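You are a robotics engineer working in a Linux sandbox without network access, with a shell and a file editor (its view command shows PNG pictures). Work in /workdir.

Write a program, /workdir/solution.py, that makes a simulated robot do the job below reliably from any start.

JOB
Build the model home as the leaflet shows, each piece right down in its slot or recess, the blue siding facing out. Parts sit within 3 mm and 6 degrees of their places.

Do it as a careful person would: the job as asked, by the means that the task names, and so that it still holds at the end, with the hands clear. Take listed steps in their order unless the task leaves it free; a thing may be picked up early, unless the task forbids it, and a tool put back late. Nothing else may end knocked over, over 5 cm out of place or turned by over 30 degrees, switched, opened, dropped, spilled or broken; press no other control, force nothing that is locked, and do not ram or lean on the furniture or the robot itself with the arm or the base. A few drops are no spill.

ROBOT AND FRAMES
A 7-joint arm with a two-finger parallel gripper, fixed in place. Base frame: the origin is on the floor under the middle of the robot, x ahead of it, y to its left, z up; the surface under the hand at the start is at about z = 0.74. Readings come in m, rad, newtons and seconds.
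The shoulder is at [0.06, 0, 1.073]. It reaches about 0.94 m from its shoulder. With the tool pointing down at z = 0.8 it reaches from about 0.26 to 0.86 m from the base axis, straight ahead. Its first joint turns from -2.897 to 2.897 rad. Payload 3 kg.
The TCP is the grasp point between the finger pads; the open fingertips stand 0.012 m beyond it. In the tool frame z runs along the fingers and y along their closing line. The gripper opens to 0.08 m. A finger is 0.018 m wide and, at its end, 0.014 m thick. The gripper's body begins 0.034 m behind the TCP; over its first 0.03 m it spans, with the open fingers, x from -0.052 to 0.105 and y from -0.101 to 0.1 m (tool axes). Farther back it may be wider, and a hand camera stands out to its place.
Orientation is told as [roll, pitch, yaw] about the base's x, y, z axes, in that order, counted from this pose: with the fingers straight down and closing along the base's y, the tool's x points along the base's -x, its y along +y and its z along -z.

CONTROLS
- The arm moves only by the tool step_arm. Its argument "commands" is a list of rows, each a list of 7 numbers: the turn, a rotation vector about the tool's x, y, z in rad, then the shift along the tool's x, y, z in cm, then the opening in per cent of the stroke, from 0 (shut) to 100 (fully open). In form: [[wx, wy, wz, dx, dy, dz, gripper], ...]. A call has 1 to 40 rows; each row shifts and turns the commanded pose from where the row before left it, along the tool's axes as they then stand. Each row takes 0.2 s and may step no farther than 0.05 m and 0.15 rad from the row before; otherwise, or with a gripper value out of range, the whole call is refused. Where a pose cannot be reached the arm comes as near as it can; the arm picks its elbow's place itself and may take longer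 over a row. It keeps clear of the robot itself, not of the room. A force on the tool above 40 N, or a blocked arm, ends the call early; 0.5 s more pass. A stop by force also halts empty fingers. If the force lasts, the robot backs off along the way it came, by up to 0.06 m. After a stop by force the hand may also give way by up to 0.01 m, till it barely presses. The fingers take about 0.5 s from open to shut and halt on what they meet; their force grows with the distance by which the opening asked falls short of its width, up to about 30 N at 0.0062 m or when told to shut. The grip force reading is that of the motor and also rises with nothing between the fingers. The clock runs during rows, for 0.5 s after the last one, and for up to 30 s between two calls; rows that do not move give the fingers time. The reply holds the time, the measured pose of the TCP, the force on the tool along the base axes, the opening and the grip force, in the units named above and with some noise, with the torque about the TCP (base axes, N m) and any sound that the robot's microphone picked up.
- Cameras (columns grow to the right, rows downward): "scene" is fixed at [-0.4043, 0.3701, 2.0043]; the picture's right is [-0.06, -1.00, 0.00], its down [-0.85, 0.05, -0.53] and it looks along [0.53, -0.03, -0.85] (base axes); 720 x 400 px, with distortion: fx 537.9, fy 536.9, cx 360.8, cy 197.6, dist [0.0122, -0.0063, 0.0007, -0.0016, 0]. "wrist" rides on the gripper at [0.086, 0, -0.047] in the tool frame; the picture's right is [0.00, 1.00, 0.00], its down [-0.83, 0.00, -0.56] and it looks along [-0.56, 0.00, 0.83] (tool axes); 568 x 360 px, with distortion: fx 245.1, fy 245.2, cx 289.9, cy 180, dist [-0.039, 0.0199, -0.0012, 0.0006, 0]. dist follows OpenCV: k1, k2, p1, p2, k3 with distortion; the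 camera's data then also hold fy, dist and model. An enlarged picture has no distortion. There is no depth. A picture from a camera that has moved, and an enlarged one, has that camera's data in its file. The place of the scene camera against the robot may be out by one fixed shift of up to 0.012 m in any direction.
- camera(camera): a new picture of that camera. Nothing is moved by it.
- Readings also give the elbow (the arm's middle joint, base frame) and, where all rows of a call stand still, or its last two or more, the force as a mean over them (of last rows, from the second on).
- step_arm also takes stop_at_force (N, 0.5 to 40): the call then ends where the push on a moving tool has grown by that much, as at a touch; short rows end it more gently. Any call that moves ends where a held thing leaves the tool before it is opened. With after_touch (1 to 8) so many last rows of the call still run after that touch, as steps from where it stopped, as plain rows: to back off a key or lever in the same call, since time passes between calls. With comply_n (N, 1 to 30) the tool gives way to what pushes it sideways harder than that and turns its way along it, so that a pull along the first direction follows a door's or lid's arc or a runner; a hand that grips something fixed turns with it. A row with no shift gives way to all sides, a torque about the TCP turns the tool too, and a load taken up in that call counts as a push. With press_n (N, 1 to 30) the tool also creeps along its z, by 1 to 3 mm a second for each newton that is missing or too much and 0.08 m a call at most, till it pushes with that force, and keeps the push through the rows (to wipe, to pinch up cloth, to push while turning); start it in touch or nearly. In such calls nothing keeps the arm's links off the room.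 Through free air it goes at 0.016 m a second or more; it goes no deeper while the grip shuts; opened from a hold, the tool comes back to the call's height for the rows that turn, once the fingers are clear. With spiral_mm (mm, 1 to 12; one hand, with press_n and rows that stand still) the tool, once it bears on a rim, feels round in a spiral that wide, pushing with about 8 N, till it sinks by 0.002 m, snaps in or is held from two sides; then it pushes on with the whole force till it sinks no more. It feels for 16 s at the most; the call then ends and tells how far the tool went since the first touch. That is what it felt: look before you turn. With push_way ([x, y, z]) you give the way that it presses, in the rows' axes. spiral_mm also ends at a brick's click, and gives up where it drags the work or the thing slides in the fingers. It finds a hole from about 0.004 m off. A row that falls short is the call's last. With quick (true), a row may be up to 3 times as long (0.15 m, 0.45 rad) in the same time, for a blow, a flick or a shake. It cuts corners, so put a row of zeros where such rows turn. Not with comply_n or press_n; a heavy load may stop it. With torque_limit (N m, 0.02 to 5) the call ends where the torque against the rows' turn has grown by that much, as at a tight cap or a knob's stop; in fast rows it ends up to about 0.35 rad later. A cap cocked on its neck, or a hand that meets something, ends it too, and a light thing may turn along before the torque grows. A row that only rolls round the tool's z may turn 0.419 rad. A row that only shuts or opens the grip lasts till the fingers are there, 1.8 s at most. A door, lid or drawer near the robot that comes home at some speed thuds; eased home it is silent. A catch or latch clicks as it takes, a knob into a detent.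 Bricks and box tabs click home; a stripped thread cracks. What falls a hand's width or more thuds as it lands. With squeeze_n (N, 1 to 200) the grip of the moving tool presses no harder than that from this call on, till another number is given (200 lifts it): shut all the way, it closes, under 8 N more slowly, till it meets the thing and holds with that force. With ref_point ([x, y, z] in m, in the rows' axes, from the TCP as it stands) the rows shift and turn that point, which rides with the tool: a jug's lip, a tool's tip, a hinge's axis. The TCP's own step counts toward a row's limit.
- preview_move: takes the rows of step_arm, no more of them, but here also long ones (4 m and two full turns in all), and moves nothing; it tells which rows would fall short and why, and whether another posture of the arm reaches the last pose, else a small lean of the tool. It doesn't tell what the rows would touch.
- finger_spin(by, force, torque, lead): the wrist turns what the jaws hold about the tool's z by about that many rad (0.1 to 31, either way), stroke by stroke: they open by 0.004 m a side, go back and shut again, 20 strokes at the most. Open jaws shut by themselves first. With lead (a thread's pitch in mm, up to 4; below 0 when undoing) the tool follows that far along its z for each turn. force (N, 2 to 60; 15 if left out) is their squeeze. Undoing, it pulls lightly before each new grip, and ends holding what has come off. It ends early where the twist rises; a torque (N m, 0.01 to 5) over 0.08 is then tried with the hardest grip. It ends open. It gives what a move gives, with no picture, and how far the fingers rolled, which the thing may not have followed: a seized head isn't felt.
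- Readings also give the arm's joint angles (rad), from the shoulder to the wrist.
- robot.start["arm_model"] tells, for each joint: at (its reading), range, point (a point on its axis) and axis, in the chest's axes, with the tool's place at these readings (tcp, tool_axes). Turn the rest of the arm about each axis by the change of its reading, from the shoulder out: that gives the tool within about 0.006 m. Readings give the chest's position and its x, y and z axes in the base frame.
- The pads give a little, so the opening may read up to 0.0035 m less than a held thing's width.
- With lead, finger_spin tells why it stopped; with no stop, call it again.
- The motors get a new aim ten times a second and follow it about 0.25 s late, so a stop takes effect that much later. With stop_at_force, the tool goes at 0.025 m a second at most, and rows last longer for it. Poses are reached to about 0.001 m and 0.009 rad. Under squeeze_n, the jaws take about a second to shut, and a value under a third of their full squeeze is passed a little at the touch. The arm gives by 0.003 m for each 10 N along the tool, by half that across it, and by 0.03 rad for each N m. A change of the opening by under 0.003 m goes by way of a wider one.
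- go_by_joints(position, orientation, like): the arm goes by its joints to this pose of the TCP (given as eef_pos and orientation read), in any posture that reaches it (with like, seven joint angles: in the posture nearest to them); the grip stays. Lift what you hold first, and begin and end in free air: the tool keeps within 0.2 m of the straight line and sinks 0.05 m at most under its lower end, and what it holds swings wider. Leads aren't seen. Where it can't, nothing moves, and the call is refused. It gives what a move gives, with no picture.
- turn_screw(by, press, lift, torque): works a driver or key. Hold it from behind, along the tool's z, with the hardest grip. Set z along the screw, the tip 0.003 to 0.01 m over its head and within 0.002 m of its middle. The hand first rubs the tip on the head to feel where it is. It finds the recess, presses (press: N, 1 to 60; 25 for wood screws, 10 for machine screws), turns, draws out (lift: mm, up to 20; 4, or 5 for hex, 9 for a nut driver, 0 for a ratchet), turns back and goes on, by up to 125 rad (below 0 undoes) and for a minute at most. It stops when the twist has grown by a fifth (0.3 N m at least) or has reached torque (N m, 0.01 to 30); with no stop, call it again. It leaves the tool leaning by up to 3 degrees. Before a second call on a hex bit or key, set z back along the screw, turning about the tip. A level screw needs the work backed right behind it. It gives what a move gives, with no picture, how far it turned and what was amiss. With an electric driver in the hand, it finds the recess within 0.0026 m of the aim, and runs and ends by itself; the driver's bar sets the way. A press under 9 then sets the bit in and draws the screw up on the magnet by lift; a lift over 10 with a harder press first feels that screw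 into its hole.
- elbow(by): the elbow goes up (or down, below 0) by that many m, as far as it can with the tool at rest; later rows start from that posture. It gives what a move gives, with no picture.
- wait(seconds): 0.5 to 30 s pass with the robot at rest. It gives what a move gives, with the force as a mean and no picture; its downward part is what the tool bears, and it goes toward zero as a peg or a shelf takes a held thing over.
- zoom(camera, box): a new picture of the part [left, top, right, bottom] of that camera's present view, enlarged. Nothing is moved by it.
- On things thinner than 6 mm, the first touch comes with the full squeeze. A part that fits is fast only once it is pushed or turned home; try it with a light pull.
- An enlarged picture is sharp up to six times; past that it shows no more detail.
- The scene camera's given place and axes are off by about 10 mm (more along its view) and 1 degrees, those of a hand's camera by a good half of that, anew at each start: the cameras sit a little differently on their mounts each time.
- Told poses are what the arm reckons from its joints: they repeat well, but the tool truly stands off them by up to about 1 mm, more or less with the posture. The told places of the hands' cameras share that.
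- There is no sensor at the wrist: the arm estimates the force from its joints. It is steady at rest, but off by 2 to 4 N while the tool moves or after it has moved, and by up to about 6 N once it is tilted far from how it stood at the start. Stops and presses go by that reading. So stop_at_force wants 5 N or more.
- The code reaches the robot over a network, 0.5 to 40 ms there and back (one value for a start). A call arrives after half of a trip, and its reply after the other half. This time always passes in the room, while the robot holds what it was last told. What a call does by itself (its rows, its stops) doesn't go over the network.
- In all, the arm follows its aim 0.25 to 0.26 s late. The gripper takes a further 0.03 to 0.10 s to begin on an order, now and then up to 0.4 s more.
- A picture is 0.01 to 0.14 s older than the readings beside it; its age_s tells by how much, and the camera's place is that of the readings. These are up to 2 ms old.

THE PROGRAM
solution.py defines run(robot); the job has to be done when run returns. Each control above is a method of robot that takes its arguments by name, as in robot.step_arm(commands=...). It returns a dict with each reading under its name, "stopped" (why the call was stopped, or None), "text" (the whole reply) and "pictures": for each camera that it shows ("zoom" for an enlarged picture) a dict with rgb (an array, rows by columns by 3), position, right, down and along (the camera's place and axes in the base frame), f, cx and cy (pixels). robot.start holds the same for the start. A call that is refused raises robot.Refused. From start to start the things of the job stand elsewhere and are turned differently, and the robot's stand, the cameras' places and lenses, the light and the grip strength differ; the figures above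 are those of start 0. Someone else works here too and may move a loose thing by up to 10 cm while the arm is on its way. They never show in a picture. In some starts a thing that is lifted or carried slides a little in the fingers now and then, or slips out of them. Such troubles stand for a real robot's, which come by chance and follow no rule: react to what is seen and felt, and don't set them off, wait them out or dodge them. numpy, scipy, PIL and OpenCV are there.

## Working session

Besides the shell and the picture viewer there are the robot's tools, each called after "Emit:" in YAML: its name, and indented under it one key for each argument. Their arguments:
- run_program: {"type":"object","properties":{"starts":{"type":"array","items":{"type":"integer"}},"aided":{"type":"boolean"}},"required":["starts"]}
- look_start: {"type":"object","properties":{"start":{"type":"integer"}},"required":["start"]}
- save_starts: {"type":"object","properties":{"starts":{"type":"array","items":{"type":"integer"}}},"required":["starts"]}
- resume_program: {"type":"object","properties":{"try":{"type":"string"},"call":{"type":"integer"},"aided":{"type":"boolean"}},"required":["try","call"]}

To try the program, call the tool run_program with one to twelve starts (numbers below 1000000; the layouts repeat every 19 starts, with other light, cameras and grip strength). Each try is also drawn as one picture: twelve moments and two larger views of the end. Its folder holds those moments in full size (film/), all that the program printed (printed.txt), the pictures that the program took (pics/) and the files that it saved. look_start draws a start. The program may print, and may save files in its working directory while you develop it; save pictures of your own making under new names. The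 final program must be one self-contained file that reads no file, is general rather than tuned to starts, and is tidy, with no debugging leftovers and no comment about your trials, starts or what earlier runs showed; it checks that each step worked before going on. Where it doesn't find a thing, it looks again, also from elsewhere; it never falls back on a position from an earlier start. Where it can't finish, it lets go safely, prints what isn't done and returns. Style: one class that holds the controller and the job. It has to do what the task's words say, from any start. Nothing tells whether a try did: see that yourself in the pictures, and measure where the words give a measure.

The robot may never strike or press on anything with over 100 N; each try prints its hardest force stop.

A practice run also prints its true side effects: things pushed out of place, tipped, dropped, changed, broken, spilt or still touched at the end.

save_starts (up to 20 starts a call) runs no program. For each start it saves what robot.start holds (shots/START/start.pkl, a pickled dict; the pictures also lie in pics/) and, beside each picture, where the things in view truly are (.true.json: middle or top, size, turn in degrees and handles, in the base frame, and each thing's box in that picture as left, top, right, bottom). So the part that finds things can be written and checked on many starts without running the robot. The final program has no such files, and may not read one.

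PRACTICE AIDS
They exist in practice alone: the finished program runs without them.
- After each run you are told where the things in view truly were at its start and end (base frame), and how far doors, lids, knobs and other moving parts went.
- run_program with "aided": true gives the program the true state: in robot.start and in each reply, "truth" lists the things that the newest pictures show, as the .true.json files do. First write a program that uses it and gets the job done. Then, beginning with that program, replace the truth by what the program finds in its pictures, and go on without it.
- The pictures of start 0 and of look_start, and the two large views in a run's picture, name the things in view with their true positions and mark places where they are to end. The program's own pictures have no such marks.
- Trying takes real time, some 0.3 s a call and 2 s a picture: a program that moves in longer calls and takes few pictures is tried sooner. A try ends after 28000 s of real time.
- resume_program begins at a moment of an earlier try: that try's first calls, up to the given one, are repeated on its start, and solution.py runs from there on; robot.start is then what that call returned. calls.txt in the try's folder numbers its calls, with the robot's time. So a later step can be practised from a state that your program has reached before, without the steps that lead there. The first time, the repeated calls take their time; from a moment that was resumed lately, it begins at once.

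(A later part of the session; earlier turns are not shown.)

```bash
cd /workdir; sed -n 1,480p dev/src/50_builder.py
```

```text
# ---------------------------------------------------------------- the controller and the job

LINK_RADIUS = 62.0
ROOMY = 9.0
SURE, LIKELY = 1.4, 1.1

# The doubt in a pose's three shifts and three turns.
ON_TABLE = (4, 4, 0.6, 0.004, 0.004, 0.1)
AS_EXAMINED = (1, 1, 0.1, 0.002, 0.002, 0.02)
AS_SIGHTED = (1, 1, 0.6, 0.0015, 0.0015, 0.005)
IN_FINGERS = (0.8, 0.7, 2.5, 0.004, 0.04, 0.006)

# The most that a piece may stand above the bottom of its place, and where to try it: along and across the pads.
SEATED = 1.2
FEELERS = ((0, 0), (-0.5, 0), (1, 1), (-1, -1), (2, 0), (-2, 0))


class Setback(Exception):
    """A step did not work out and has to be tried anew."""


class Impasse(Exception):
    """The job cannot be finished."""


class Builder:
    """Moves the arm, keeps track of where everything is and builds the home."""

    def __init__(self, robot):
        self.robot = robot
        self.arm = arm_from(robot.start)
        self.read(robot.start)
        self.aim, self.opening = self.tool, 80.0
        self.wrist = robot.start['pictures']['wrist']
        self.told_mount = inverse(self.tool) @ self.told_pose(self.wrist)
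        self.mount, self.bias = np.eye(4), np.zeros(3)
        self.white = np.float32([-0.06, 0.06, 5.28])
        self.plot = self.rack = self.leaflet = self.table_top = self.table_room = None
        self.house, self.plot_lost = PLOT, False
        self.held = self.grip = self.traced = self.held_width = None
        self.pieces = [Record(step=step, name=name, body=SHAPES[name], home=home, aside=aside, slot=None, pose=None,
                              guesses=[], refused=[], placed=False) for step, (name, home, aside) in enumerate(BUILD)]
        for name, slot in IN_RACK:
            next(piece for piece in self.pieces if piece.name == name and piece.slot is None).slot = slot

    # ------------------------------------------------------------ moving

    def read(self, reply):
        self.tool = twist(1000 * np.array(reply['eef_pos']))
        self.tool[:3, :3] = Rotation.from_euler('xyz', reply['orientation']).as_matrix() * (-1, 1, -1)
        self.joints = np.array(reply['joint angles'])
        self.width = 1000 * reply['width']
        self.force = np.array(reply['force'])
        self.stopped = reply['stopped']

    def rows(self, commands, **options):
        """Runs rows of a turn and a shift in mm, with the present opening."""
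        commands = [[*map(float, row[:3]), *(float(mm) / 10 for mm in row[3:]), self.opening / 0.8] for row in commands]
        self.read(self.robot.step_arm(commands=commands, **options))

    def glide(self, goal, pace=25.0, **options):
        """Moves the tool straight to a pose, so many mm a row. True if nothing stopped it."""
        way, turn = (goal - self.aim)[:3, 3], turn_of(inverse(self.aim) @ goal)
        count = int(np.clip(np.ceil(max(np.linalg.norm(way) / pace, np.linalg.norm(turn) / 0.1)), 1, 39))
        commands = [[*turn / count, *way / count @ (self.aim @ twist(turn=turn * k / count))[:3, :3]] for k in range(count)]
        self.rows(commands + [[0] * 6], **options)
        if not self.stopped:
            self.aim = goal
        elif options and np.linalg.norm(turn) < 0.02:
            self.aim = at(*unit(way) * (unit(way) @ (self.tool - goal)[:3, 3])) @ goal
        else:
            self.aim = self.tool
        return not self.stopped

    def reach(self, goal, pace=25.0):
        """Glides through free air and takes out any miss beyond the arm's own coarseness."""
        for _ in range(3):
            if not self.glide(goal, pace):
                return False
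            miss = (goal - self.tool)[:3, 3]
            if np.hypot(*miss[:2]) < 1.0 and abs(miss[2]) < 1.5 and np.linalg.norm(turn_of(inverse(goal) @ self.tool)) < 0.012:
                return True
            self.aim = self.tool
        return np.linalg.norm(miss) < 3.0

    def set_fingers(self, opening):
        self.opening = float(np.clip(opening, 0, 80))
        self.rows([[0] * 6] * 2)

    def hop(self, joints):
        """Goes to a posture by the joints, or else straight to its tool pose."""
        goal = forward(self.arm, joints)[0]
        angles = Rotation.from_matrix(goal[:3, :3] * (-1, 1, -1)).as_euler('xyz')
        try:
            self.read(self.robot.go_by_joints(position=(goal[:3, 3] / 1000).tolist(), orientation=angles.tolist(),
                                              like=joints.tolist()))
            self.aim = self.tool if self.stopped else goal
            return not self.stopped
        except self.robot.Refused:
            return self.reach(goal)

    def obstacles(self, without=None, ahead=False):
        """Everything known to stand on the table, as (shape, pose) pairs; ahead: at that piece's turn."""
        things = [(PLOT, self.plot), (RACK, self.rack), self.leaflet or (None, None)]
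        things += [(piece.body, self.plot @ piece.home if piece.placed or (ahead and piece.step < without.step) else piece.pose)
                   for piece in self.pieces if piece is not without and piece is not self.held]
        return [thing for thing in things if thing[1] is not None]

    def room(self, joints, obstacles):
        """How much room the hand, what it holds and the forearm have in a posture."""
        tool = forward(self.arm, joints)[0]
        points = [PALM.hull[::3], fingers(round(max(self.opening, self.width))).hull[::6]]
        if self.held:
            points.append(apply(self.grip, self.held.body.hull[::2]))
        return min(clearance(apply(tool, np.concatenate(points)), obstacles),
                   clearance(link_points(self.arm, joints), obstacles, 60 + LINK_RADIUS) - LINK_RADIUS)

    def travel(self, goal):
        """Brings the tool to a pose: up as far as need be, across by the joints, and down."""
        obstacles = self.obstacles() + [TABLE_TOP]
        final = posture(self.arm, goal)
        if final is None:
            raise Setback('a pose is out of reach')
        lowest, routes = min(self.aim[2, 3], goal[2, 3]), []
        for level in lowest + np.array([0, 15, 30, 50, 70, 95, 120, 150, 190, 240, 300, 380]):
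            start, end = (at(z=max(level - pose[2, 3], 0)) @ pose for pose in (self.aim, goal))
            first, last = settle(self.arm, start, self.joints), settle(self.arm, end, final)
            if last is not None:
                first = self.joints if first is None else first
                count = int(abs(last - first).max() / 0.05) + 2
                room = min(self.room(joints, obstacles) for joints in np.linspace(first, last, count))
                routes.append((room, start, first, last))
                if room > 22:
                    break
        room, start, first, last = best_of(routes)
        if room < 6:
            raise Setback('there is no free way for the arm')
        hops = int(np.ceil((abs(last - first) / (0.6, 0.5, 1, 0.7, 1, 1, 2.2)).max() + 1e-6))
        arrived = start[2, 3] - self.aim[2, 3] < 1 or self.glide(start)
        for joints in np.linspace(first, last, hops + 1)[1:]:
            arrived = arrived and self.hop(joints)
        if not (arrived and (np.allclose(self.aim[:3, 3], goal[:3, 3], atol=0.5) or self.reach(goal))):
            raise Setback(f'the arm was stopped on its way ({self.stopped})')

    # ------------------------------------------------------------ looking

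    @staticmethod
    def told_pose(picture):
        pose = twist(1000 * np.array(picture['position']))
        pose[:3, :3] = Rotation.from_matrix(np.array([picture[k] for k in ('right', 'down', 'along')]).T).as_matrix()
        return pose

    def place_camera(self, view):
        """Gives a view its camera's and tool's pose as they are best known."""
        view.told = at(*-self.bias) @ view.reported
        view.camera, view.tool = view.told @ self.mount, view.told @ inverse(self.told_mount)
        view.screens = [(fingers(round(view.width), 3), view.tool), (PALM_ALONE, view.tool)]
        view.white = self.white
        return view

    def photograph(self, box):
        picture = self.robot.zoom(camera='wrist', box=[float(side) for side in box])['pictures']['zoom']
        rgb = np.ascontiguousarray(picture['rgb'][..., :3])
        return self.place_camera(Record(
            rgb=rgb, image=np.log(np.float32(rgb) + 25), focal=picture['f'], maps={}, width=self.width,
            centre=np.array([picture['cx'], picture['cy']]), reported=self.told_pose(picture), reading=self.tool))

    def look(self, points, margin=10.0):
        """A picture enlarged on some points, with so many mm around them."""
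        lens = Record(camera=self.tool @ self.told_mount @ self.mount, focal=self.wrist['f'],
                      centre=np.array([self.wrist['cx'], self.wrist['cy']]))
        size = np.array(self.wrist['rgb'].shape[1::-1], float)
        pixels, spare = project(lens, points), margin * scale(lens, points.mean(0))
        low, high = np.clip(pixels.min(0) - spare, 0, size), np.clip(pixels.max(0) + spare, 0, size)
        half = size / 2 * np.clip(((high - low) / size).max(), 0.2, 1)
        middle = np.clip((low + high) / 2, half, size - half)
        return self.photograph([*(middle - half), *(middle + half)])

    def vantage(self, point, distance, yaw, tilt=0.0, slant=0.42):
        """The tool pose that puts the camera so far from a point, which it sees this far off the fingers' line."""
        pose = hand_pose((0, 0, 0), yaw, tilt)
        eye = (self.told_mount @ self.mount)[:3, 3]
        return at(*(point - apply(pose, eye + distance * np.array([-np.sin(slant), 0, np.cos(slant)])))) @ pose

    def go_and_face(self, point, distance, yaws, tilts=(0.0, 0.2, -0.2, 0.4, 0.6), slant=0.42):
        """Goes to the first free vantage on a point among some yaws; returns that yaw, or None."""
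        obstacles = self.obstacles() + [TABLE_TOP]
        for farther, yaw, tilt in itertools.product((0, 70, 150), yaws, tilts):
            goal = self.vantage(point, distance + farther, yaw, tilt, slant)
            joints = posture(self.arm, goal)
            if joints is not None and self.room(joints, obstacles) > 30:
                self.travel(goal)
                return yaw
        return None

    def survey(self, offset=0.0):
        """Pictures of all the table within reach, from high up."""
        self.set_fingers(80)
        angles = np.radians([-40, -10, 20, 50, 80]) + offset
        if heading(self.tool[:3, 3]) > angles.mean():
            angles = angles[::-1]
        views = []
        self.reach(at(z=max(0, TABLE + 400 - self.aim[2, 3])) @ self.aim)
        for angle in angles:
            self.travel(hand_pose(polar(430, angle, TABLE + 460), angle, -0.2))
            views += [self.photograph((142, top, 426, top + 180)) for top in (0, 140)]
        return views

    def free_spots(self, others, spacing, middle=(400, 100), reach=900):
        """Spots on the table around a point, within the arm's reach and beside the other things."""
        spots = np.array([*middle[:2], TABLE]) + lattice(reach, spacing)
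        spots = spots[charted(self.table_top, spots) & (np.linalg.norm((spots - SHOULDER)[:, :2], axis=1) < 980)]
        for other, pose in others:
            local = apply(inverse(pose), spots)[:, :2]
            spots = spots[~((local > other.low[:2] - 5) & (local < other.high[:2] + 5)).all(1)]
        return spots

    def search_table(self, body, views, others, *area, like_turns=1):
        """The distinct poses in which the views may show a body standing beside the others, the likeliest first."""
        spots = self.free_spots(others, 1.5 * grain(body), *area)
        fixtures, poses = [thing for thing in others if thing[0] is PLOT or thing[0] is RACK], []
        for score, pose in search(body, turns(body, 2 * np.pi / like_turns), views, [], spots):
            distinct = all(np.linalg.norm((pose - other)[:3, 3]) > 25 for other in poses)
            if score > 0.3 and distinct and clearance(apply(pose, body.hull), fixtures) > -2:
                poses.append(pose)
        return poses

    def look_around(self, pose, body):
        """A picture from high up of a body and of all the places to which it may have been moved."""
        middle, reach = apply(pose, body.middle), 110 + body.radius
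        self.go_and_face(middle, 380, heading(middle) + np.array([0, 0.8, -0.8]))
        return self.look(middle + lattice(reach, reach), 0)

    def find_plot(self, views):
        """Finds the plot, and on it learns how the camera really sits on the hand."""
        for guess in self.search_table(PLOT, views, [])[:2]:
            middle, close = apply(guess, (0, 0, FLOOR)), []
            angle = heading(middle)
            self.note('guess', None, guess, clearest(PLOT, guess, views, 1), '')
            pairs = self.find_leaflet(angle)
            for turn, tilt, slant, aside in ((-1.5, 0, 0.45, 0), (0, -0.15, 0.7, -70), (0, 0.5, 0.4, 0),
                                             (0, -0.15, 0.7, 70), (1.5, 0, 0.45, 0)):
                point = middle + aside * np.array([-np.sin(angle), np.cos(angle), 0])
                if self.go_and_face(point, 290, [angle + k * turn for k in (1, 0.7, 0.4)], [tilt], slant) is not None:
                    close.append(self.look(middle + lattice(110, 110), 0))
            self.learn_told_mount(views + close)
            mount, plot, used = calibrate([self.place_camera(v) for v in close + clearest(PLOT, guess, views, 2)], guess)
            self.note('calibrate', None, plot, close, used)
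            if used >= 4:
                self.mount, self.plot = mount, standing(plot)
                self.leaflet = leaning_board(triangulate(*map(self.place_camera, pairs)), angle) or self.leaflet
                return True
        return False

    def learn_told_mount(self, views):
        """Relates the camera's told poses, which are the finer ones, to the tool's readings."""
        slopes = np.concatenate([np.c_[view.reading[:3, :3], np.eye(3)] for view in views])
        offsets = np.concatenate([(view.reported - view.reading)[:3, 3] for view in views])
        shift, self.bias = np.linalg.lstsq(slopes, offsets, rcond=None)[0].reshape(2, 3)
        turn = Rotation.from_matrix([(inverse(view.reading) @ view.reported)[:3, :3] for view in views]).mean()
        self.told_mount = twist(shift, turn.as_rotvec())

    def find_leaflet(self, angle):
        """Measures the leaflet's stand, the one tall thing near the plot, from a pair of pictures."""
        self.leaflet = None
        for tilt, radius in ((0.45, 480), (0.3, 580)):
            pair = []
            for side in (-45, 45):
                self.travel(hand_pose(polar(radius, angle + side / radius, TABLE + 430), angle, tilt))
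                pair.append(self.photograph((85, 20, 483, 272)))
            self.leaflet = leaning_board(triangulate(*pair), angle)
            if self.leaflet:
                break
        return pair

    def find_pieces(self, views):
        """Gives the rack and every piece its likeliest places in the survey."""
        for rack in self.search_rack(views)[:1]:
            self.put_rack(rack)
        for name in ('roof', 'bed', 'tree', 'porch', 'sofa', 'steps', 'bathtub', 'kitchen counter'):
            for piece in (piece for piece in self.pieces if piece.name == name):
                piece.pose, *piece.guesses = self.search_piece(piece, views)[:3] or [None]

    def search_rack(self, views, *area):
        body = assembled(RACK, [(piece.body, piece.slot) for piece in self.pieces if piece.slot is not None], 8)
        poses = self.search_table(body, views, [(PLOT, self.plot)], *area)[:2]
        return [pose @ at(yaw=flip) for pose in poses for flip in (0, np.pi)]

    def put_rack(self, rack):
        self.rack = rack
        for piece in self.pieces:
            if piece.slot is not None:
                piece.pose = rack @ piece.slot

    def search_piece(self, piece, views, *area):
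        return self.search_table(piece.body, views, self.obstacles(piece), *area, like_turns=LIKE_TURNS.get(piece.name, 1))

    def sightings(self, piece, views, *area):
        """The poses in which the views may show a piece; a wall is looked for in its rack first."""
        for rack in self.search_rack(views, *area)[:3] if piece.slot is not None else ():
            self.put_rack(rack)
            yield piece.pose
        yield from self.search_piece(piece, views, *area)[:3]

    def likely_poses(self, piece):
        """Where a piece may be: where it was, near there, at its other places in the survey, or anywhere."""
        last = piece.pose
        if last is not None:
            yield last
            body, pose = (piece.body, last) if piece.slot is None else (RACK, self.rack)
            yield from self.sightings(piece, [self.look_around(pose, body)], pose[:3, 3], 130)
        yield from piece.guesses
        yield from self.sightings(piece, self.survey(0.26))

    def sides(self, body, pose, views):
        """Adds close pictures of a body until it has been seen from two sides."""
        middle = apply(pose, body.middle)
        yaws = yaw_of(pose) + QUARTER * np.arange(4)
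        yaws = sorted(yaws, key=lambda yaw: abs(wrap(yaw - heading(middle))))
        for _ in range(2 - len(views)):
            if views:
                taken = yaw_of_hand(views[0].tool)
                yaws = [yaw for yaw in yaws if abs(np.sin(yaw - taken)) > 0.6] + [taken + 0.5, taken - 0.5]
            if self.go_and_face(middle, 190 + 0.6 * body.radius, yaws) is not None:
                views.append(self.look(apply(pose, body.corners), 16))
        return views

    def examine(self, piece, guess):
        """How well two close pictures show a piece near a guessed pose, and its pose in them."""
        body, screens, matches = piece.body, self.obstacles(piece), [(0, guess)]
        views, flips = self.sides(body, guess, []), [0] if piece.name in LIKE_TURNS else [0, np.pi]
        for flip in flips if views else ():
            pose = climb(body, guess @ at(yaw=flip), views, screens, 3, 0.7)[1]
            pose = fit(body, pose, views, screens, ON_TABLE, reaches=(1.5, 1.2, 0.9, 0.9))
            score = rate(body, pose, views, screens, np.zeros((1, 3)), 0.7)[0]
            matches.append((score + min(support(body, pose, [view], screens, 0.9) for view in views), pose))
        best = best_of(matches)
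        self.note('examine', piece, best[1], views, ' '.join('%.2f' % m[0] for m in matches[1:]))
        return best

    def note(self, *what):
        pass

    def locate(self, piece):
        """Makes sure of where a piece is, going through its likely poses until one is beyond doubt."""
        best, tried = (0, None), []
        for guess in self.likely_poses(piece):
            if all(apart(piece.body.corners, guess, other) > 5 for other in tried):
                merit, pose = self.examine(piece, guess)
                tried.append(pose)
                best = best_of([best, (merit, pose)])
                if merit > SURE:
                    break
        if best[0] < LIKELY:
            raise Impasse(f'the {piece.name} was not found')
        piece.pose = best[1]

    def sight_plot(self):
        """Corrects the plot's pose from a picture; False if that shows the plot to be elsewhere."""
        view, start = self.look(apply(self.plot, self.house.corners), 0), self.plot
        screens = [(piece.body, view.tool @ self.grip if piece is self.held else piece.pose)
                   for piece in self.pieces if not piece.placed and piece.pose is not None]
        if visible_edges(self.house, start, view, screens).weights.sum() < 25:
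            return True
        matches = []
        for guess, doubt in ((start, 0), (climb(self.house, start, [view], screens, 3, 0.75)[1], 0.1)):
            pose = fit(self.house, guess, [view], screens, AS_SIGHTED, reaches=(1.8, 1.2, 0.9, 0.9))
            matches.append((support(self.house, pose, [view], screens, least=25) - doubt, pose))
        merit, pose = best_of(matches)
        self.note('plot', None, pose, [view], ' '.join('%.2f' % m[0] for m in matches))
        if merit > 0.55:
            self.plot = standing(pose)
        return merit > 0.55

    def find_plot_again(self):
        """Finds the plot after it has been moved."""
        for look in (lambda: [self.look_around(self.plot, PLOT)], lambda: self.survey(0.26)):
            for self.plot in self.search_table(self.house, look(), [])[:2]:
                middle = apply(self.plot, self.house.middle)
                if self.go_and_face(middle, 300, heading(middle) + np.array([0, 0.8, -0.8])) is not None and self.sight_plot():
                    return
        raise Impasse('the plot was not found again')

    def pads(self):
        """A frame in the tool's, at the held piece's middle: along the finger pads, across them and up the piece."""
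        frame = at(*apply(self.grip, self.held.body.middle))
        along = unit(np.cross((0, 1, 0), self.grip[:3, 2]))
        frame[:3, :3] = np.c_[along, (0, 1, 0), np.cross(along, (0, 1, 0))]
        return frame

    def sight_held(self):
        """Checks that the piece is still held, sees how it lies across the pads and follows a slide down them."""
        self.check_grip()
        body, screens = self.held.body, self.obstacles()
        points = apply(self.grip, body.hull)
        view = self.look(apply(self.tool, points[points[:, 0] < 85]), 11)
        slide = slide_since(self.traced, view, screens) if self.traced else 0
        self.grip = at(*-slide * UP @ view.tool[:3, :3]) @ self.grip
        pose, frame = view.tool @ self.grip, view.tool @ self.pads()
        seen = fit(body, pose, [view], screens, IN_FINGERS, frame, reaches=(1.8, 1.4, 1.0, 0.7, 0.7))
        share = support(body, seen, [view], screens, 0.5)
        self.note('held', self.held, seen, [view], '%.2f' % share)
        if slide:
            self.note('slid', self.held, seen, [], round(slide, 1))
        if share > 0.45:
            self.grip = nudged(self.grip, self.pads(), step_to(pose, seen, frame) * (0, 1, 0, 0, 0, 1))
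        if slide or not self.traced:
            self.traced = trace(body, seen, view, screens)

    # ------------------------------------------------------------ picking and placing

    def shaft(self, tool):
        """Postures at a tool pose and well above it; none if the arm can't move between the two."""
        high = posture(self.arm, at(z=70) @ tool)
        low = None if high is None else settle(self.arm, at(z=-4) @ tool, high)
        return [] if low is None or abs(low - high).max() > 1 else [low, high]

    def ease(self, tool, opening, obstacles):
        """How freely the open hand stands at a pose, about in mm; 18 is ample."""
        palm = apply(tool, PALM.hull)
        around = min(clearance(palm, obstacles, 20), (palm[:, 2].min() - TABLE) / 1.5)
        if not charted(self.table_room, palm[palm[:, 2] < TABLE + 25]).all():
            around = min(around, 9)
        tips = clearance(apply(tool, fingers(round(min(opening, 80))).hull[::2]), obstacles[1:], 6)
        return min(around, 3 * tips, 18)

    def plan_carry(self, piece, start, end, obstacles, ways=None):
        """The best hold on a piece that leaves the hand free and within reach at a start, an end, or both."""
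        count, plans = LIKE_TURNS.get(piece.name, 1), []
        likes = [np.eye(4)] if start is None else [at(yaw=2 * np.pi * turn / count) for turn in range(count)]
        for hold in ways or holds(piece.name):
            there = 18 if end is None else self.ease(end @ hold.pose, hold.width + 7, obstacles)
            for like in likes if there > 2.5 else ():
                tools = [pose @ turn @ hold.pose for pose, turn in ((start, like), (end, np.eye(4))) if pose is not None]
                here = 18 if start is None else self.ease(tools[0], hold.width + 10, obstacles)
                if here > 2.5:
                    failures = sum(abs(tools[0] - other)[:3].max(0) @ (1, 1, 1, 0.02) < 0.7 for other in piece.refused)
                    merit = min(here, there) + 0.2 * (here + there) - hold.cost - 12 * failures
                    plans.append(Record(merit=merit, hold=hold, like=like, tools=tools, rest=None))
        best = Record(merit=-np.inf, hold=None)
        for plan in sorted(plans, key=lambda plan: -plan.merit):
            if plan.merit < best.merit:
                break
            ends = [joints for tool in plan.tools for joints in self.shaft(tool)]
            if len(ends) == 2 * len(plan.tools):
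                plan.merit -= 0.5 * abs(ends[0][6] - ends[-2][6]) + 10 * max(0, 0.9 - min(joints[3] for joints in ends))
                free = min(clearance(link_points(self.arm, joints), obstacles, 80) for joints in ends) > LINK_RADIUS + 5
                if free and plan.merit > best.merit:
                    best = plan
        return best

    def rests(self, piece, obstacles):
        """A few open spots on the table where a piece can be set down."""
        spots = self.free_spots(obstacles, 13)
        spots = spots[charted(self.table_room, spots) > piece.body.radius + 8]
        radius = np.linalg.norm((spots - SHOULDER)[:, :2], axis=1)
        room = np.array([clearance(spot[None] + 10 * UP, obstacles, 130) for spot in spots])
        chosen = []
        for i in np.argsort(0.25 * abs(radius - 540) - room):
            if len(chosen) < 5 and room[i] > piece.body.radius + 8 and all(np.linalg.norm(spots[i] - c) > 60 for c in chosen):
                chosen.append(spots[i])
        return chosen

    def plan_rest(self, piece):
        """How to move a piece to a rest from which it can well be carried to its place when its turn comes."""
        home, now, then = self.plot @ piece.home, self.obstacles(piece), self.obstacles(piece, ahead=True)
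        first, last = self.plan_carry(piece, piece.pose, None, now), self.plan_carry(piece, None, home, then)
        best, bar = Record(merit=-np.inf, hold=None), -np.inf
        for spot in self.rests(piece, now + then) if first.hold and last.hold else ():
            for rest in (at(*spot, turn * np.pi / 6) for turn in range(12)):
                onward = self.plan_carry(piece, rest, home, then, [last.hold])
                plan = self.plan_carry(piece, piece.pose, rest, now, [first.hold]) if onward.hold else onward
                if plan.merit + onward.merit > bar:
                    best, bar = plan, plan.merit + onward.merit
                    best.rest, best.merit = rest, min(plan.merit, onward.merit)
        return best

    def plan(self, piece):
        """How to carry a piece to its place: straight there, or by way of a rest if that gives much more room."""
        plan = self.plan_carry(piece, piece.pose, self.plot @ piece.home, self.obstacles(piece))
```

```bash
cd /workdir; sed -n 480,750p dev/src/50_builder.py; cat dev/core.py; cat dev/ins.py; cat dev/n.sh; ls dev; ls
```

```text
        plan = self.plan_carry(piece, piece.pose, self.plot @ piece.home, self.obstacles(piece))
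        if plan.merit < ROOMY and piece.name not in WALLS:
            detour = self.plan_rest(piece)
            plan = detour if detour.merit > plan.merit + 5 else plan
        return plan

    def hemmed_in(self, piece):
        """Whether a piece will be much harder to take hold of at its turn than it is now."""
        then = self.plan_carry(piece, piece.pose, None, self.obstacles(piece, ahead=True)).merit
        return then < ROOMY and self.plan_carry(piece, piece.pose, None, self.obstacles(piece)).merit > then + 5

    @staticmethod
    def level(piece):
        """The height at which a piece stands before it is built in."""
        return TABLE if piece.slot is None else TABLE + piece.slot[2, 3]

    def stands(self, piece):
        return abs(piece.pose[2, 3] - self.level(piece)) < 4 and piece.pose[2, 2] > 0.99

    def pick(self, piece, plan):
        """Takes a piece up, and checks that it is between the fingers."""
        body, hold = piece.body, plan.hold
        if hold is None:
            raise Setback('there is no way to take hold of it')
        piece.pose = piece.pose @ plan.like
        if self.stands(piece):
            piece.pose = standing(piece.pose, self.level(piece))
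        rise = apply(piece.pose, body.corners)[:, 2].max() - apply(piece.pose @ hold.pose, fingers(0).corners)[:, 2].min()
        self.travel(at(z=rise + 25) @ piece.pose @ hold.pose)
        self.set_fingers(hold.width + 10)
        view, screens = self.look(apply(piece.pose, body.corners)), self.obstacles(piece)
        pose = fit(body, piece.pose, [view], screens, AS_EXAMINED, reaches=(1.8, 1.5, 1.2, 0.9, 0.9))
        share = support(body, pose, [view], screens, 0.9)
        self.note('pick', piece, pose, [view], '%.2f merit %.1f tilt %.2f final %s' % (share, plan.merit, np.arccos(-hold.pose[2, 2]), plan.rest is None))
        if share < 0.5:
            raise Setback('it has moved')
        piece.pose = pose
        grasp = pose @ hold.pose
        if not (self.reach(at(z=rise + 8) @ grasp) and self.glide(grasp, 4, stop_at_force=8)):
            piece.refused.append(grasp)
            self.glide(at(z=rise + 25) @ self.aim)
            raise Setback('the hand met something')
        self.set_fingers(0)
        self.note('grasp', piece, pose, [], round(self.width, 1))
        if not -3.5 < self.width - hold.width < 1.5:
            self.set_fingers(hold.width + 10)
            self.glide(at(z=rise + 25) @ self.aim)
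            raise Setback('the fingers missed it')
        off = inverse(self.tool) @ grasp
        self.held, self.held_width = piece, self.width
        self.grip = twist(off[:3, 3] * (1, 0, 1), turn_of(off) * (0, 1, 0)) @ inverse(hold.pose)
        self.traced = None
        self.sight_held()
        self.glide(at(z=18) @ self.aim, 4)
        self.check_grip()

    def dropped(self):
        return self.width < self.held_width - 2.5

    def check_grip(self):
        if self.dropped():
            raise Setback('it slipped out of the fingers')

    def over(self, place, rise, shift=(0, 0)):
        """The tool pose that has the held piece so high above a place, shifted along and across the pads."""
        tool = at(z=rise) @ place @ inverse(self.grip)
        return at(*(tool @ self.pads())[:3, :2] @ shift) @ tool

    def height_over(self, place):
        return (self.tool @ self.grip - place)[2, 3]

    def take_aim(self):
        """Looks at the held piece and at the plot below it."""
        self.sight_held()
        if not self.sight_plot():
            self.plot_lost = True
            raise Setback('the plot has been moved')

    def push_down(self, place, force):
        """Lowers the held piece gently till it bears on something; returns its height over the place."""
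        self.glide(at(z=-self.height_over(place) - 2 - force / 3) @ self.aim, 0.7, stop_at_force=force)
        self.note('down', self.held, self.tool @ self.grip, [], '%.1f %s' % (self.height_over(place), bool(self.stopped)))
        self.check_grip()
        return self.height_over(place)

    def gauge(self, floor):
        """Stands a held wall on a floor for a moment, which levels it and tells how low it hangs."""
        self.reach(self.over(floor, 10), 4)
        height = self.push_down(floor, 6)
        self.note('gauge', self.held, self.tool @ self.grip, [], round(height, 1))
        if abs(height) > 1:
            self.grip = at(*-height * UP @ self.tool[:3, :3]) @ self.grip
        self.glide(at(z=5) @ self.aim, 3)

    def slide_in(self, place, depth, shift):
        """Dips one corner of a long tab into its slot, draws it to the slot's end and lowers the rest."""
        half, way = foot(self.held.body)[:, 0].max(), 1 if shift[0] >= 0 else -1
        tipped = twist((way * half, 0, 0), (0, way * 0.05, 0)) @ at(-way * half)
        entry, end = (place @ at(way * k * (3 + 2 * abs(shift[0]))) @ tipped for k in (-1.2, 0.8))
        self.reach(self.over(entry, depth + 3, (0, shift[1])), 3)
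        self.note('entry', self.held, self.tool @ self.grip, [], shift)
        if self.glide(self.over(entry, depth - 4.5, (0, shift[1])), 0.7, stop_at_force=6):
            self.glide(self.over(end, depth - 4.5), 0.7, stop_at_force=6)
            self.note('end', self.held, self.tool @ self.grip, [], '%s %s' % (bool(self.stopped), self.force))
            drawn = inverse(place @ tipped) @ self.tool @ self.grip
            self.glide(self.over(place @ at(drawn[0, 3] - 0.5 * way), depth - 6), 0.7, stop_at_force=8)

    def feel_in(self, place, depth, shift):
        """Lowers the held piece onto its place, and feels round for the opening if it lands on the rim."""
        self.reach(self.over(place, depth + 3, shift), 3)
        self.note('entry', self.held, self.tool @ self.grip, [], shift)
        if self.push_down(place, 5) > SEATED:
            self.rows([[0] * 6] * 2, press_n=10, spiral_mm=3, push_way=(-UP @ self.tool[:3, :3]).tolist())
            self.aim = self.tool
            self.note('spiral', self.held, self.tool @ self.grip, [], '%.1f %s' % (self.height_over(place), self.force))

    def insert(self, place, depth, aside, take_aim):
        """Brings the held piece right down into a place, which is asked for anew after each look."""
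        enter = self.slide_in if self.held.body.radius > 120 else self.feel_in
        for shift in FEELERS:
            take_aim()
            if self.held.name in WALLS:
                self.gauge(at(*aside, depth) @ place())
            enter(place(), depth, shift)
            if self.push_down(place(), 12) < SEATED:
                return
            self.glide(at(z=max(depth + 8 - self.height_over(place()), 3)) @ self.aim, 3)
        raise Setback('it does not go into its place')

    def place(self):
        """Sets the held piece right down in its place, lets go and checks that it sits there."""
        piece = self.held
        depth, aside = DEPTHS[piece.name], self.plot[:2, :2] @ piece.aside
        rise = max(self.house.high[2] - piece.home[2, 3], depth) + 24
        self.travel(self.over(at(*aside) @ self.plot @ piece.home, rise))
        self.take_aim()
        approach = at(*aside) @ self.plot @ piece.home
        self.reach(self.over(approach, rise))
        if not self.glide(self.over(approach, depth + 14), 5, stop_at_force=8):
            raise Setback('it met something above its place')
        self.insert(lambda: self.plot @ piece.home, depth, aside, self.take_aim)
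        self.let_go()
        piece.slot = None
        if not self.sits_right(piece):
            raise Setback('it does not sit right')
        piece.placed = True
        self.house = assembled(PLOT, [(other.body, other.home) for other in self.pieces if other.placed], 5)

    def sits_right(self, piece):
        """Whether a picture from above, or else one from the side, shows a piece standing in its place."""
        body, home, screens = piece.body, self.plot @ piece.home, self.obstacles(piece)
        views = [self.look(apply(home, body.corners), 16)]
        for _ in range(2):
            piece.pose = fit(body, piece.pose, views[-1:], screens, AS_SIGHTED)
            share, miss = support(body, piece.pose, views[-1:], screens, 0.9), apart(body.middle, piece.pose, home)
            self.note('inspect', piece, piece.pose, views[-1:], '%.2f miss %.1f' % (share, miss))
            if share > 0.6 and miss < 4:
                return True
            self.sides(body, home, views)
        return False

    def set_down(self, place):
        """Stands the held piece on the table or back in the rack, and lets go."""
        self.travel(self.over(place, 35))
        if self.held.slot is None:
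            self.sight_held()
            self.reach(self.over(place, 16), 5)
            self.push_down(place, 8)
        else:
            self.insert(lambda: place, 10, 6 * place[:2, 1], self.sight_held)
        self.let_go()

    def let_go(self):
        piece, self.held = self.held, None
        piece.pose = self.tool @ self.grip
        rise = apply(piece.pose, piece.body.corners)[:, 2].max() - apply(self.tool, fingers(0).corners)[:, 2].min()
        self.glide(at(z=min(self.tool[2, 3] - self.aim[2, 3], 4)) @ self.aim)
        self.set_fingers(self.held_width + 8)
        self.glide(at(z=rise + 25) @ self.aim, 8)

    def recover(self):
        """After a setback: notes where a lost piece fell or puts a held one back, and finds a moved plot."""
        piece = self.held
        if piece:
            self.glide(at(z=30) @ self.aim, 6)
            if self.dropped():
                piece.pose, piece.slot, self.held = standing(self.tool @ self.grip), None, None
            else:
                self.set_down(piece.pose)
        if self.plot_lost:
            self.find_plot_again()
            self.plot_lost = False

    # ------------------------------------------------------------ the job

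    def get_bearings(self):
        """Finds the table, the plot, the leaflet and the pieces."""
        for offset in (0.0, 0.26):
            views = self.survey(offset)
            self.white = np.float32(np.median(table_tones(views), 0))
            self.table_top, self.table_room = chart_table([self.place_camera(view) for view in views])
            if self.find_plot(views):
                self.table_top, self.table_room = chart_table([self.place_camera(view) for view in views])
                return self.find_pieces(views)
        raise Impasse('the plot was not found')

    def move_aside(self, piece):
        """Moves a piece to a rest where it will be easy to take hold of. True once that is done."""
        plan = self.plan_rest(piece)
        if plan.hold:
            self.pick(piece, plan)
            self.set_down(plan.rest)
        return True

    def install(self, piece):
        """Carries a piece to its place, or to a rest on the way there. True once it is in its place."""
        plan = self.plan(piece)
        self.pick(piece, plan)
        if plan.rest is None:
            self.place()
        else:
            self.set_down(plan.rest)
        return piece.placed

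    def persist(self, step, piece):
        """Does a step with a piece, starting over after each setback."""
        for _ in range(6):
            try:
                self.recover()
                self.locate(piece)
                if step(piece):
                    return
            except Setback as setback:
                print(f'{piece.name}: {setback}')
        raise Impasse(f'the {piece.name} could not be put in its place')

    def build(self):
        """Puts all pieces in place in the leaflet's order. What the walls would hem in is moved before they go up."""
        self.get_bearings()
        first_wall = next(piece for piece in self.pieces if piece.name in WALLS)
        for piece in self.pieces:
            for later in self.pieces[piece.step:] if piece is first_wall else ():
                if later.name not in WALLS and later.pose is not None and self.hemmed_in(later):
                    self.persist(self.move_aside, later)
            self.persist(self.install, piece)

    def retire(self):
        """Puts down what is still held, takes the hand clear and says what isn't done."""
        if self.held:
            try:
                self.plot_lost = False
                self.recover()
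            except Setback:
                self.glide(at(z=TABLE - self.aim[2, 3]) @ self.aim, 15, stop_at_force=6)
                self.let_go()
        self.glide(at(z=max(0, TABLE + 260 - self.aim[2, 3])) @ self.aim)
        missing = [piece.name for piece in self.pieces if not piece.placed]
        print('Not in place: ' + ', '.join(missing) if missing else 'The model home is built.')


def run(robot):
    builder = Builder(robot)
    try:
        builder.build()
    except (Impasse, Setback) as trouble:
        print(f'Stopped: {trouble}')
    finally:
        builder.retire()
import glob,os,pickle,sys
for f in sorted(glob.glob('/workdir/dev/src/[0-8]*.py')): exec(compile(open(f).read(),f,'exec'))
sys.path.insert(0,'/workdir/dev')
from mont import mont
from truth import log_truth
np.set_printoptions(suppress=True,linewidth=200,precision=2)
def eefpose(r):
    P=np.eye(4);P[:3,:3]=Rotation.from_euler('xyz',r['orientation']).as_matrix()@np.diag([-1.,1,-1]);P[:3,3]=1000*np.array(r['eef_pos']);return P
def oldview(l,white=np.zeros(3,np.float32)):
    c=l['pic'];P=np.eye(4);P[:3,:3]=Rotation.from_matrix(np.array([c['right'],c['down'],c['along']]).T).as_matrix();P[:3,3]=1000*c['position']
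    tool=eefpose(l['r'])
    return Record(rgb=c['rgb'],image=np.log(np.float32(c['rgb'])+25),focal=c['f'],centre=np.array([c['cx'],c['cy']]),told=P,camera=P,tool=tool,screens=[(fingers(round(1000*l['r']['width']),3),tool)],maps={},white=white,tag=l['tag'])
def overlay(v,items,screens=[],k=1):
    im=cv2.resize(v.rgb[:,:,::-1],None,fx=k,fy=k,interpolation=cv2.INTER_CUBIC)
    for b,p in items:
        e=visible_edges(b,p,v,screens)
        for q,w in zip(e.pixels,e.weights): cv2.circle(im,tuple(int(x) for x in ((q+.5)*k-.5)*16),14,(255,0,255) if w==1 else (0,255,255),-1,cv2.LINE_AA,4)
    return im
def tpose(t,z=TABLE): return at(1000*t['centre'][0],1000*t['centre'][1],z,np.radians(t['yaw']))
def table_white(views):
    t=np.concatenate([log_colours(v.rgb[::6,::6]).reshape(-1,3) for v in views])
    t=t[(t[:,2]>4.7)&(abs(t[:,0]+.08)<.17)&(abs(t[:,1]-.06)<.14)]
    return np.float32(np.median(t,0))
def load(s):
    L=pickle.load(open(f'/workdir/runs/009_start{s}/log.pkl','rb'));T=log_truth(L)
    V=[oldview(l) for l in L if 'pic' in l];w=table_white([v for v in V if v.tag=='survey'])
    for v in V: v.white=w
    return V,T
STARTS=[19,20,22,24,25,27,28,32,33,34,35,37]
def loadrun(d):
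    d=glob.glob(f'/workdir/runs/{d}*')[0];L=pickle.load(open(d+'/log.pkl','rb'));V=[]
    for v in L['views']:
        v=Record(**v);v.rgb=np.ascontiguousarray(cv2.imdecode(v.png,1)[...,::-1]);v.maps={};v.image=np.log(np.float32(v.rgb)+25)
        v.screens=[(fingers(round(v.width),3),v.tool),(PALM_ALONE,v.tool)];V.append(v)
    return L,V
def screens_of(e,V,own=False):
    s=[(PLOT,e['plot'])]*(e['kind']!='plot')+[(RACK,e['rack'])]+[(SHAPES[n],p) for n,p,me in e['things'] if p is not None and not me]
    if e['held'] and e['kind']=='plot': s.append((SHAPES[e['held']],V[e['views'][0]].tool@e['grip']))
    return s
def shownotes(d,pick,out='/workdir/dev/a.jpg',cols=4,k=.8):
    L,V=loadrun(d);ims=[]
    for e in L['log']:
        if e['views'] and pick(e):
            for i in e['views']:
                im=overlay(V[i],[(SHAPES.get(e['name'],PLOT),e['pose'])],screens_of(e,V));cv2.putText(im,f"#{V[i].n} {e['kind']} {e['name']}",(4,16),0,.55,(0,255,255),2);ims.append(im)
    if out: mont(ims,cols,out,k)
    return ims
def rebuild(d,n,cls=None):
    """A Builder in the state of the last log entry up to call n."""
    L=pickle.load(open(glob.glob(f'/workdir/runs/{d}*')[0]+'/log.pkl','rb'))
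    st=pickle.load(open(glob.glob(f'/workdir/runs/{d}*')[0]+'/start.pkl','rb')) if os.path.exists(glob.glob(f'/workdir/runs/{d}*')[0]+'/start.pkl') else pickle.load(open(f"/workdir/shots/{int(d.split('start')[1])%19}/start.pkl",'rb'))
    B=(cls or Builder)(Record(start=st));e=[e for e in L['log'] if e['n']<=n][-1]
    B.mount,B.told_mount,B.bias,B.white=L['mount'],L['told_mount'],L['bias'],L['white'];B.table_top,B.table_room=L['charts']
    B.leaflet=L['leaflet'] and (Record(**L['leaflet'][0]),L['leaflet'][1]);B.plot,B.rack=e['plot'],e['rack'];B.tool,B.aim,B.grip=e['tool'],e['aim'],e['grip']
    for p,q in zip(B.pieces,e['poses']):
        p.pose=q;p.placed=p.step in e['placed']
        if p.placed: p.slot=None
    if e['held']: B.held=B.pieces[e['step']] if e['step'] is not None else None
    B.house=assembled(PLOT,[(o.body,o.home) for o in B.pieces if o.placed],5);B.joints=posture(B.arm,B.tool)
    return B,e,L
def plan_map(B,extra=[]):
    im=np.where(B.table_top,200,90).astype(np.uint8);im[B.table_room>0]=235
    im=cv2.cvtColor(cv2.resize(im,None,fx=2.5,fy=2.5,interpolation=cv2.INTER_NEAREST),cv2.COLOR_GRAY2BGR)
    px=lambda p:np.int32((p[...,1::-1]+CHART_REACH)/2)
    for b,p in B.obstacles()+extra:
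        for s in b.solids: cv2.polylines(im,[cv2.convexHull(px(apply(p,np.concatenate(s.faces[:2]))))],True,(0,0,200),1)
    cv2.circle(im,tuple(int(v) for v in px(SHOULDER)),5,(255,0,0),-1);cv2.circle(im,tuple(int(v) for v in px(SHOULDER)),400,(255,0,0),1)
    return im[::-1,::-1][:600,100:800].copy()
import sys,glob,re
for d in sorted(glob.glob(f'/workdir/runs/{sys.argv[1]}*')):
    cur=None;out=[]
    for l in open(d+'/notes.txt'):
        m=re.match(r'#(\d+) t(\d+) (\w+) (kitchen counter|\w+ wall|\w+) (.*)',l)
        if '>>>' in l and cur is not None: cur.append('!'+l.split(': ')[-1].strip()[:14])
        if not m: continue
        n,t,kind,name,rest=m.groups()
        if kind=='grasp': cur=[n+''.join(w[:2] for w in name.split())];out.append(cur)
        if cur is None: continue
        if kind=='inject': cur.append('('+','.join(rest.strip('[] \n').split())+')')
        if kind=='entry': cur.append('|')
        if kind=='down': cur.append(rest.split()[0])
        if kind=='spiral': cur.append('S'+rest.split()[0])
        if kind=='gauge': cur.pop();cur.append('G'+rest.split()[0])
        if kind=='end': cur.append('E'+rest[0])
        if kind=='slid': cur.append('slid'+rest.split()[0])
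        if kind=='inspect': cur.append('i'+rest.split()[0][1:]+'t'+(re.search(r'tilt (\d+)',rest) or [0,'?'])[1])
    print(d[-3:],'; '.join(' '.join(c).replace(' | ','|') for c in out if re.search(sys.argv[2] if len(sys.argv)>2 else '.',c[0])))
# usage: n.sh run pattern
sed -e 's/(array(//; s/ vs truth//; s/np.float64//g; s/  */ /g; s/\[ /[/g' /workdir/runs/$1*/notes.txt | grep -E "${2:-.}" | cut -c1-170
a.jpg
a.png
b.jpg
base.py
c.jpg
cal.pkl
cal12.pkl
core.py
ed.py
fitparts.py
fitplot.py
geo.py
hooks.py
ins.py
m0.jpg
m1.jpg
m2.jpg
m3.jpg
mk.sh
mont.py
n.sh
names.py
ortho.py
s19.jpg
s28.jpg
showlog.py
slides.py
src
src_011
src_015
stats.py
t1.py
t_cal.py
t_col.py
t_grip.py
t_h.py
t_plan.py
t_search.py
t_slide.py
truth.py
dev
pics
runs
shots
solution.py
start0
```

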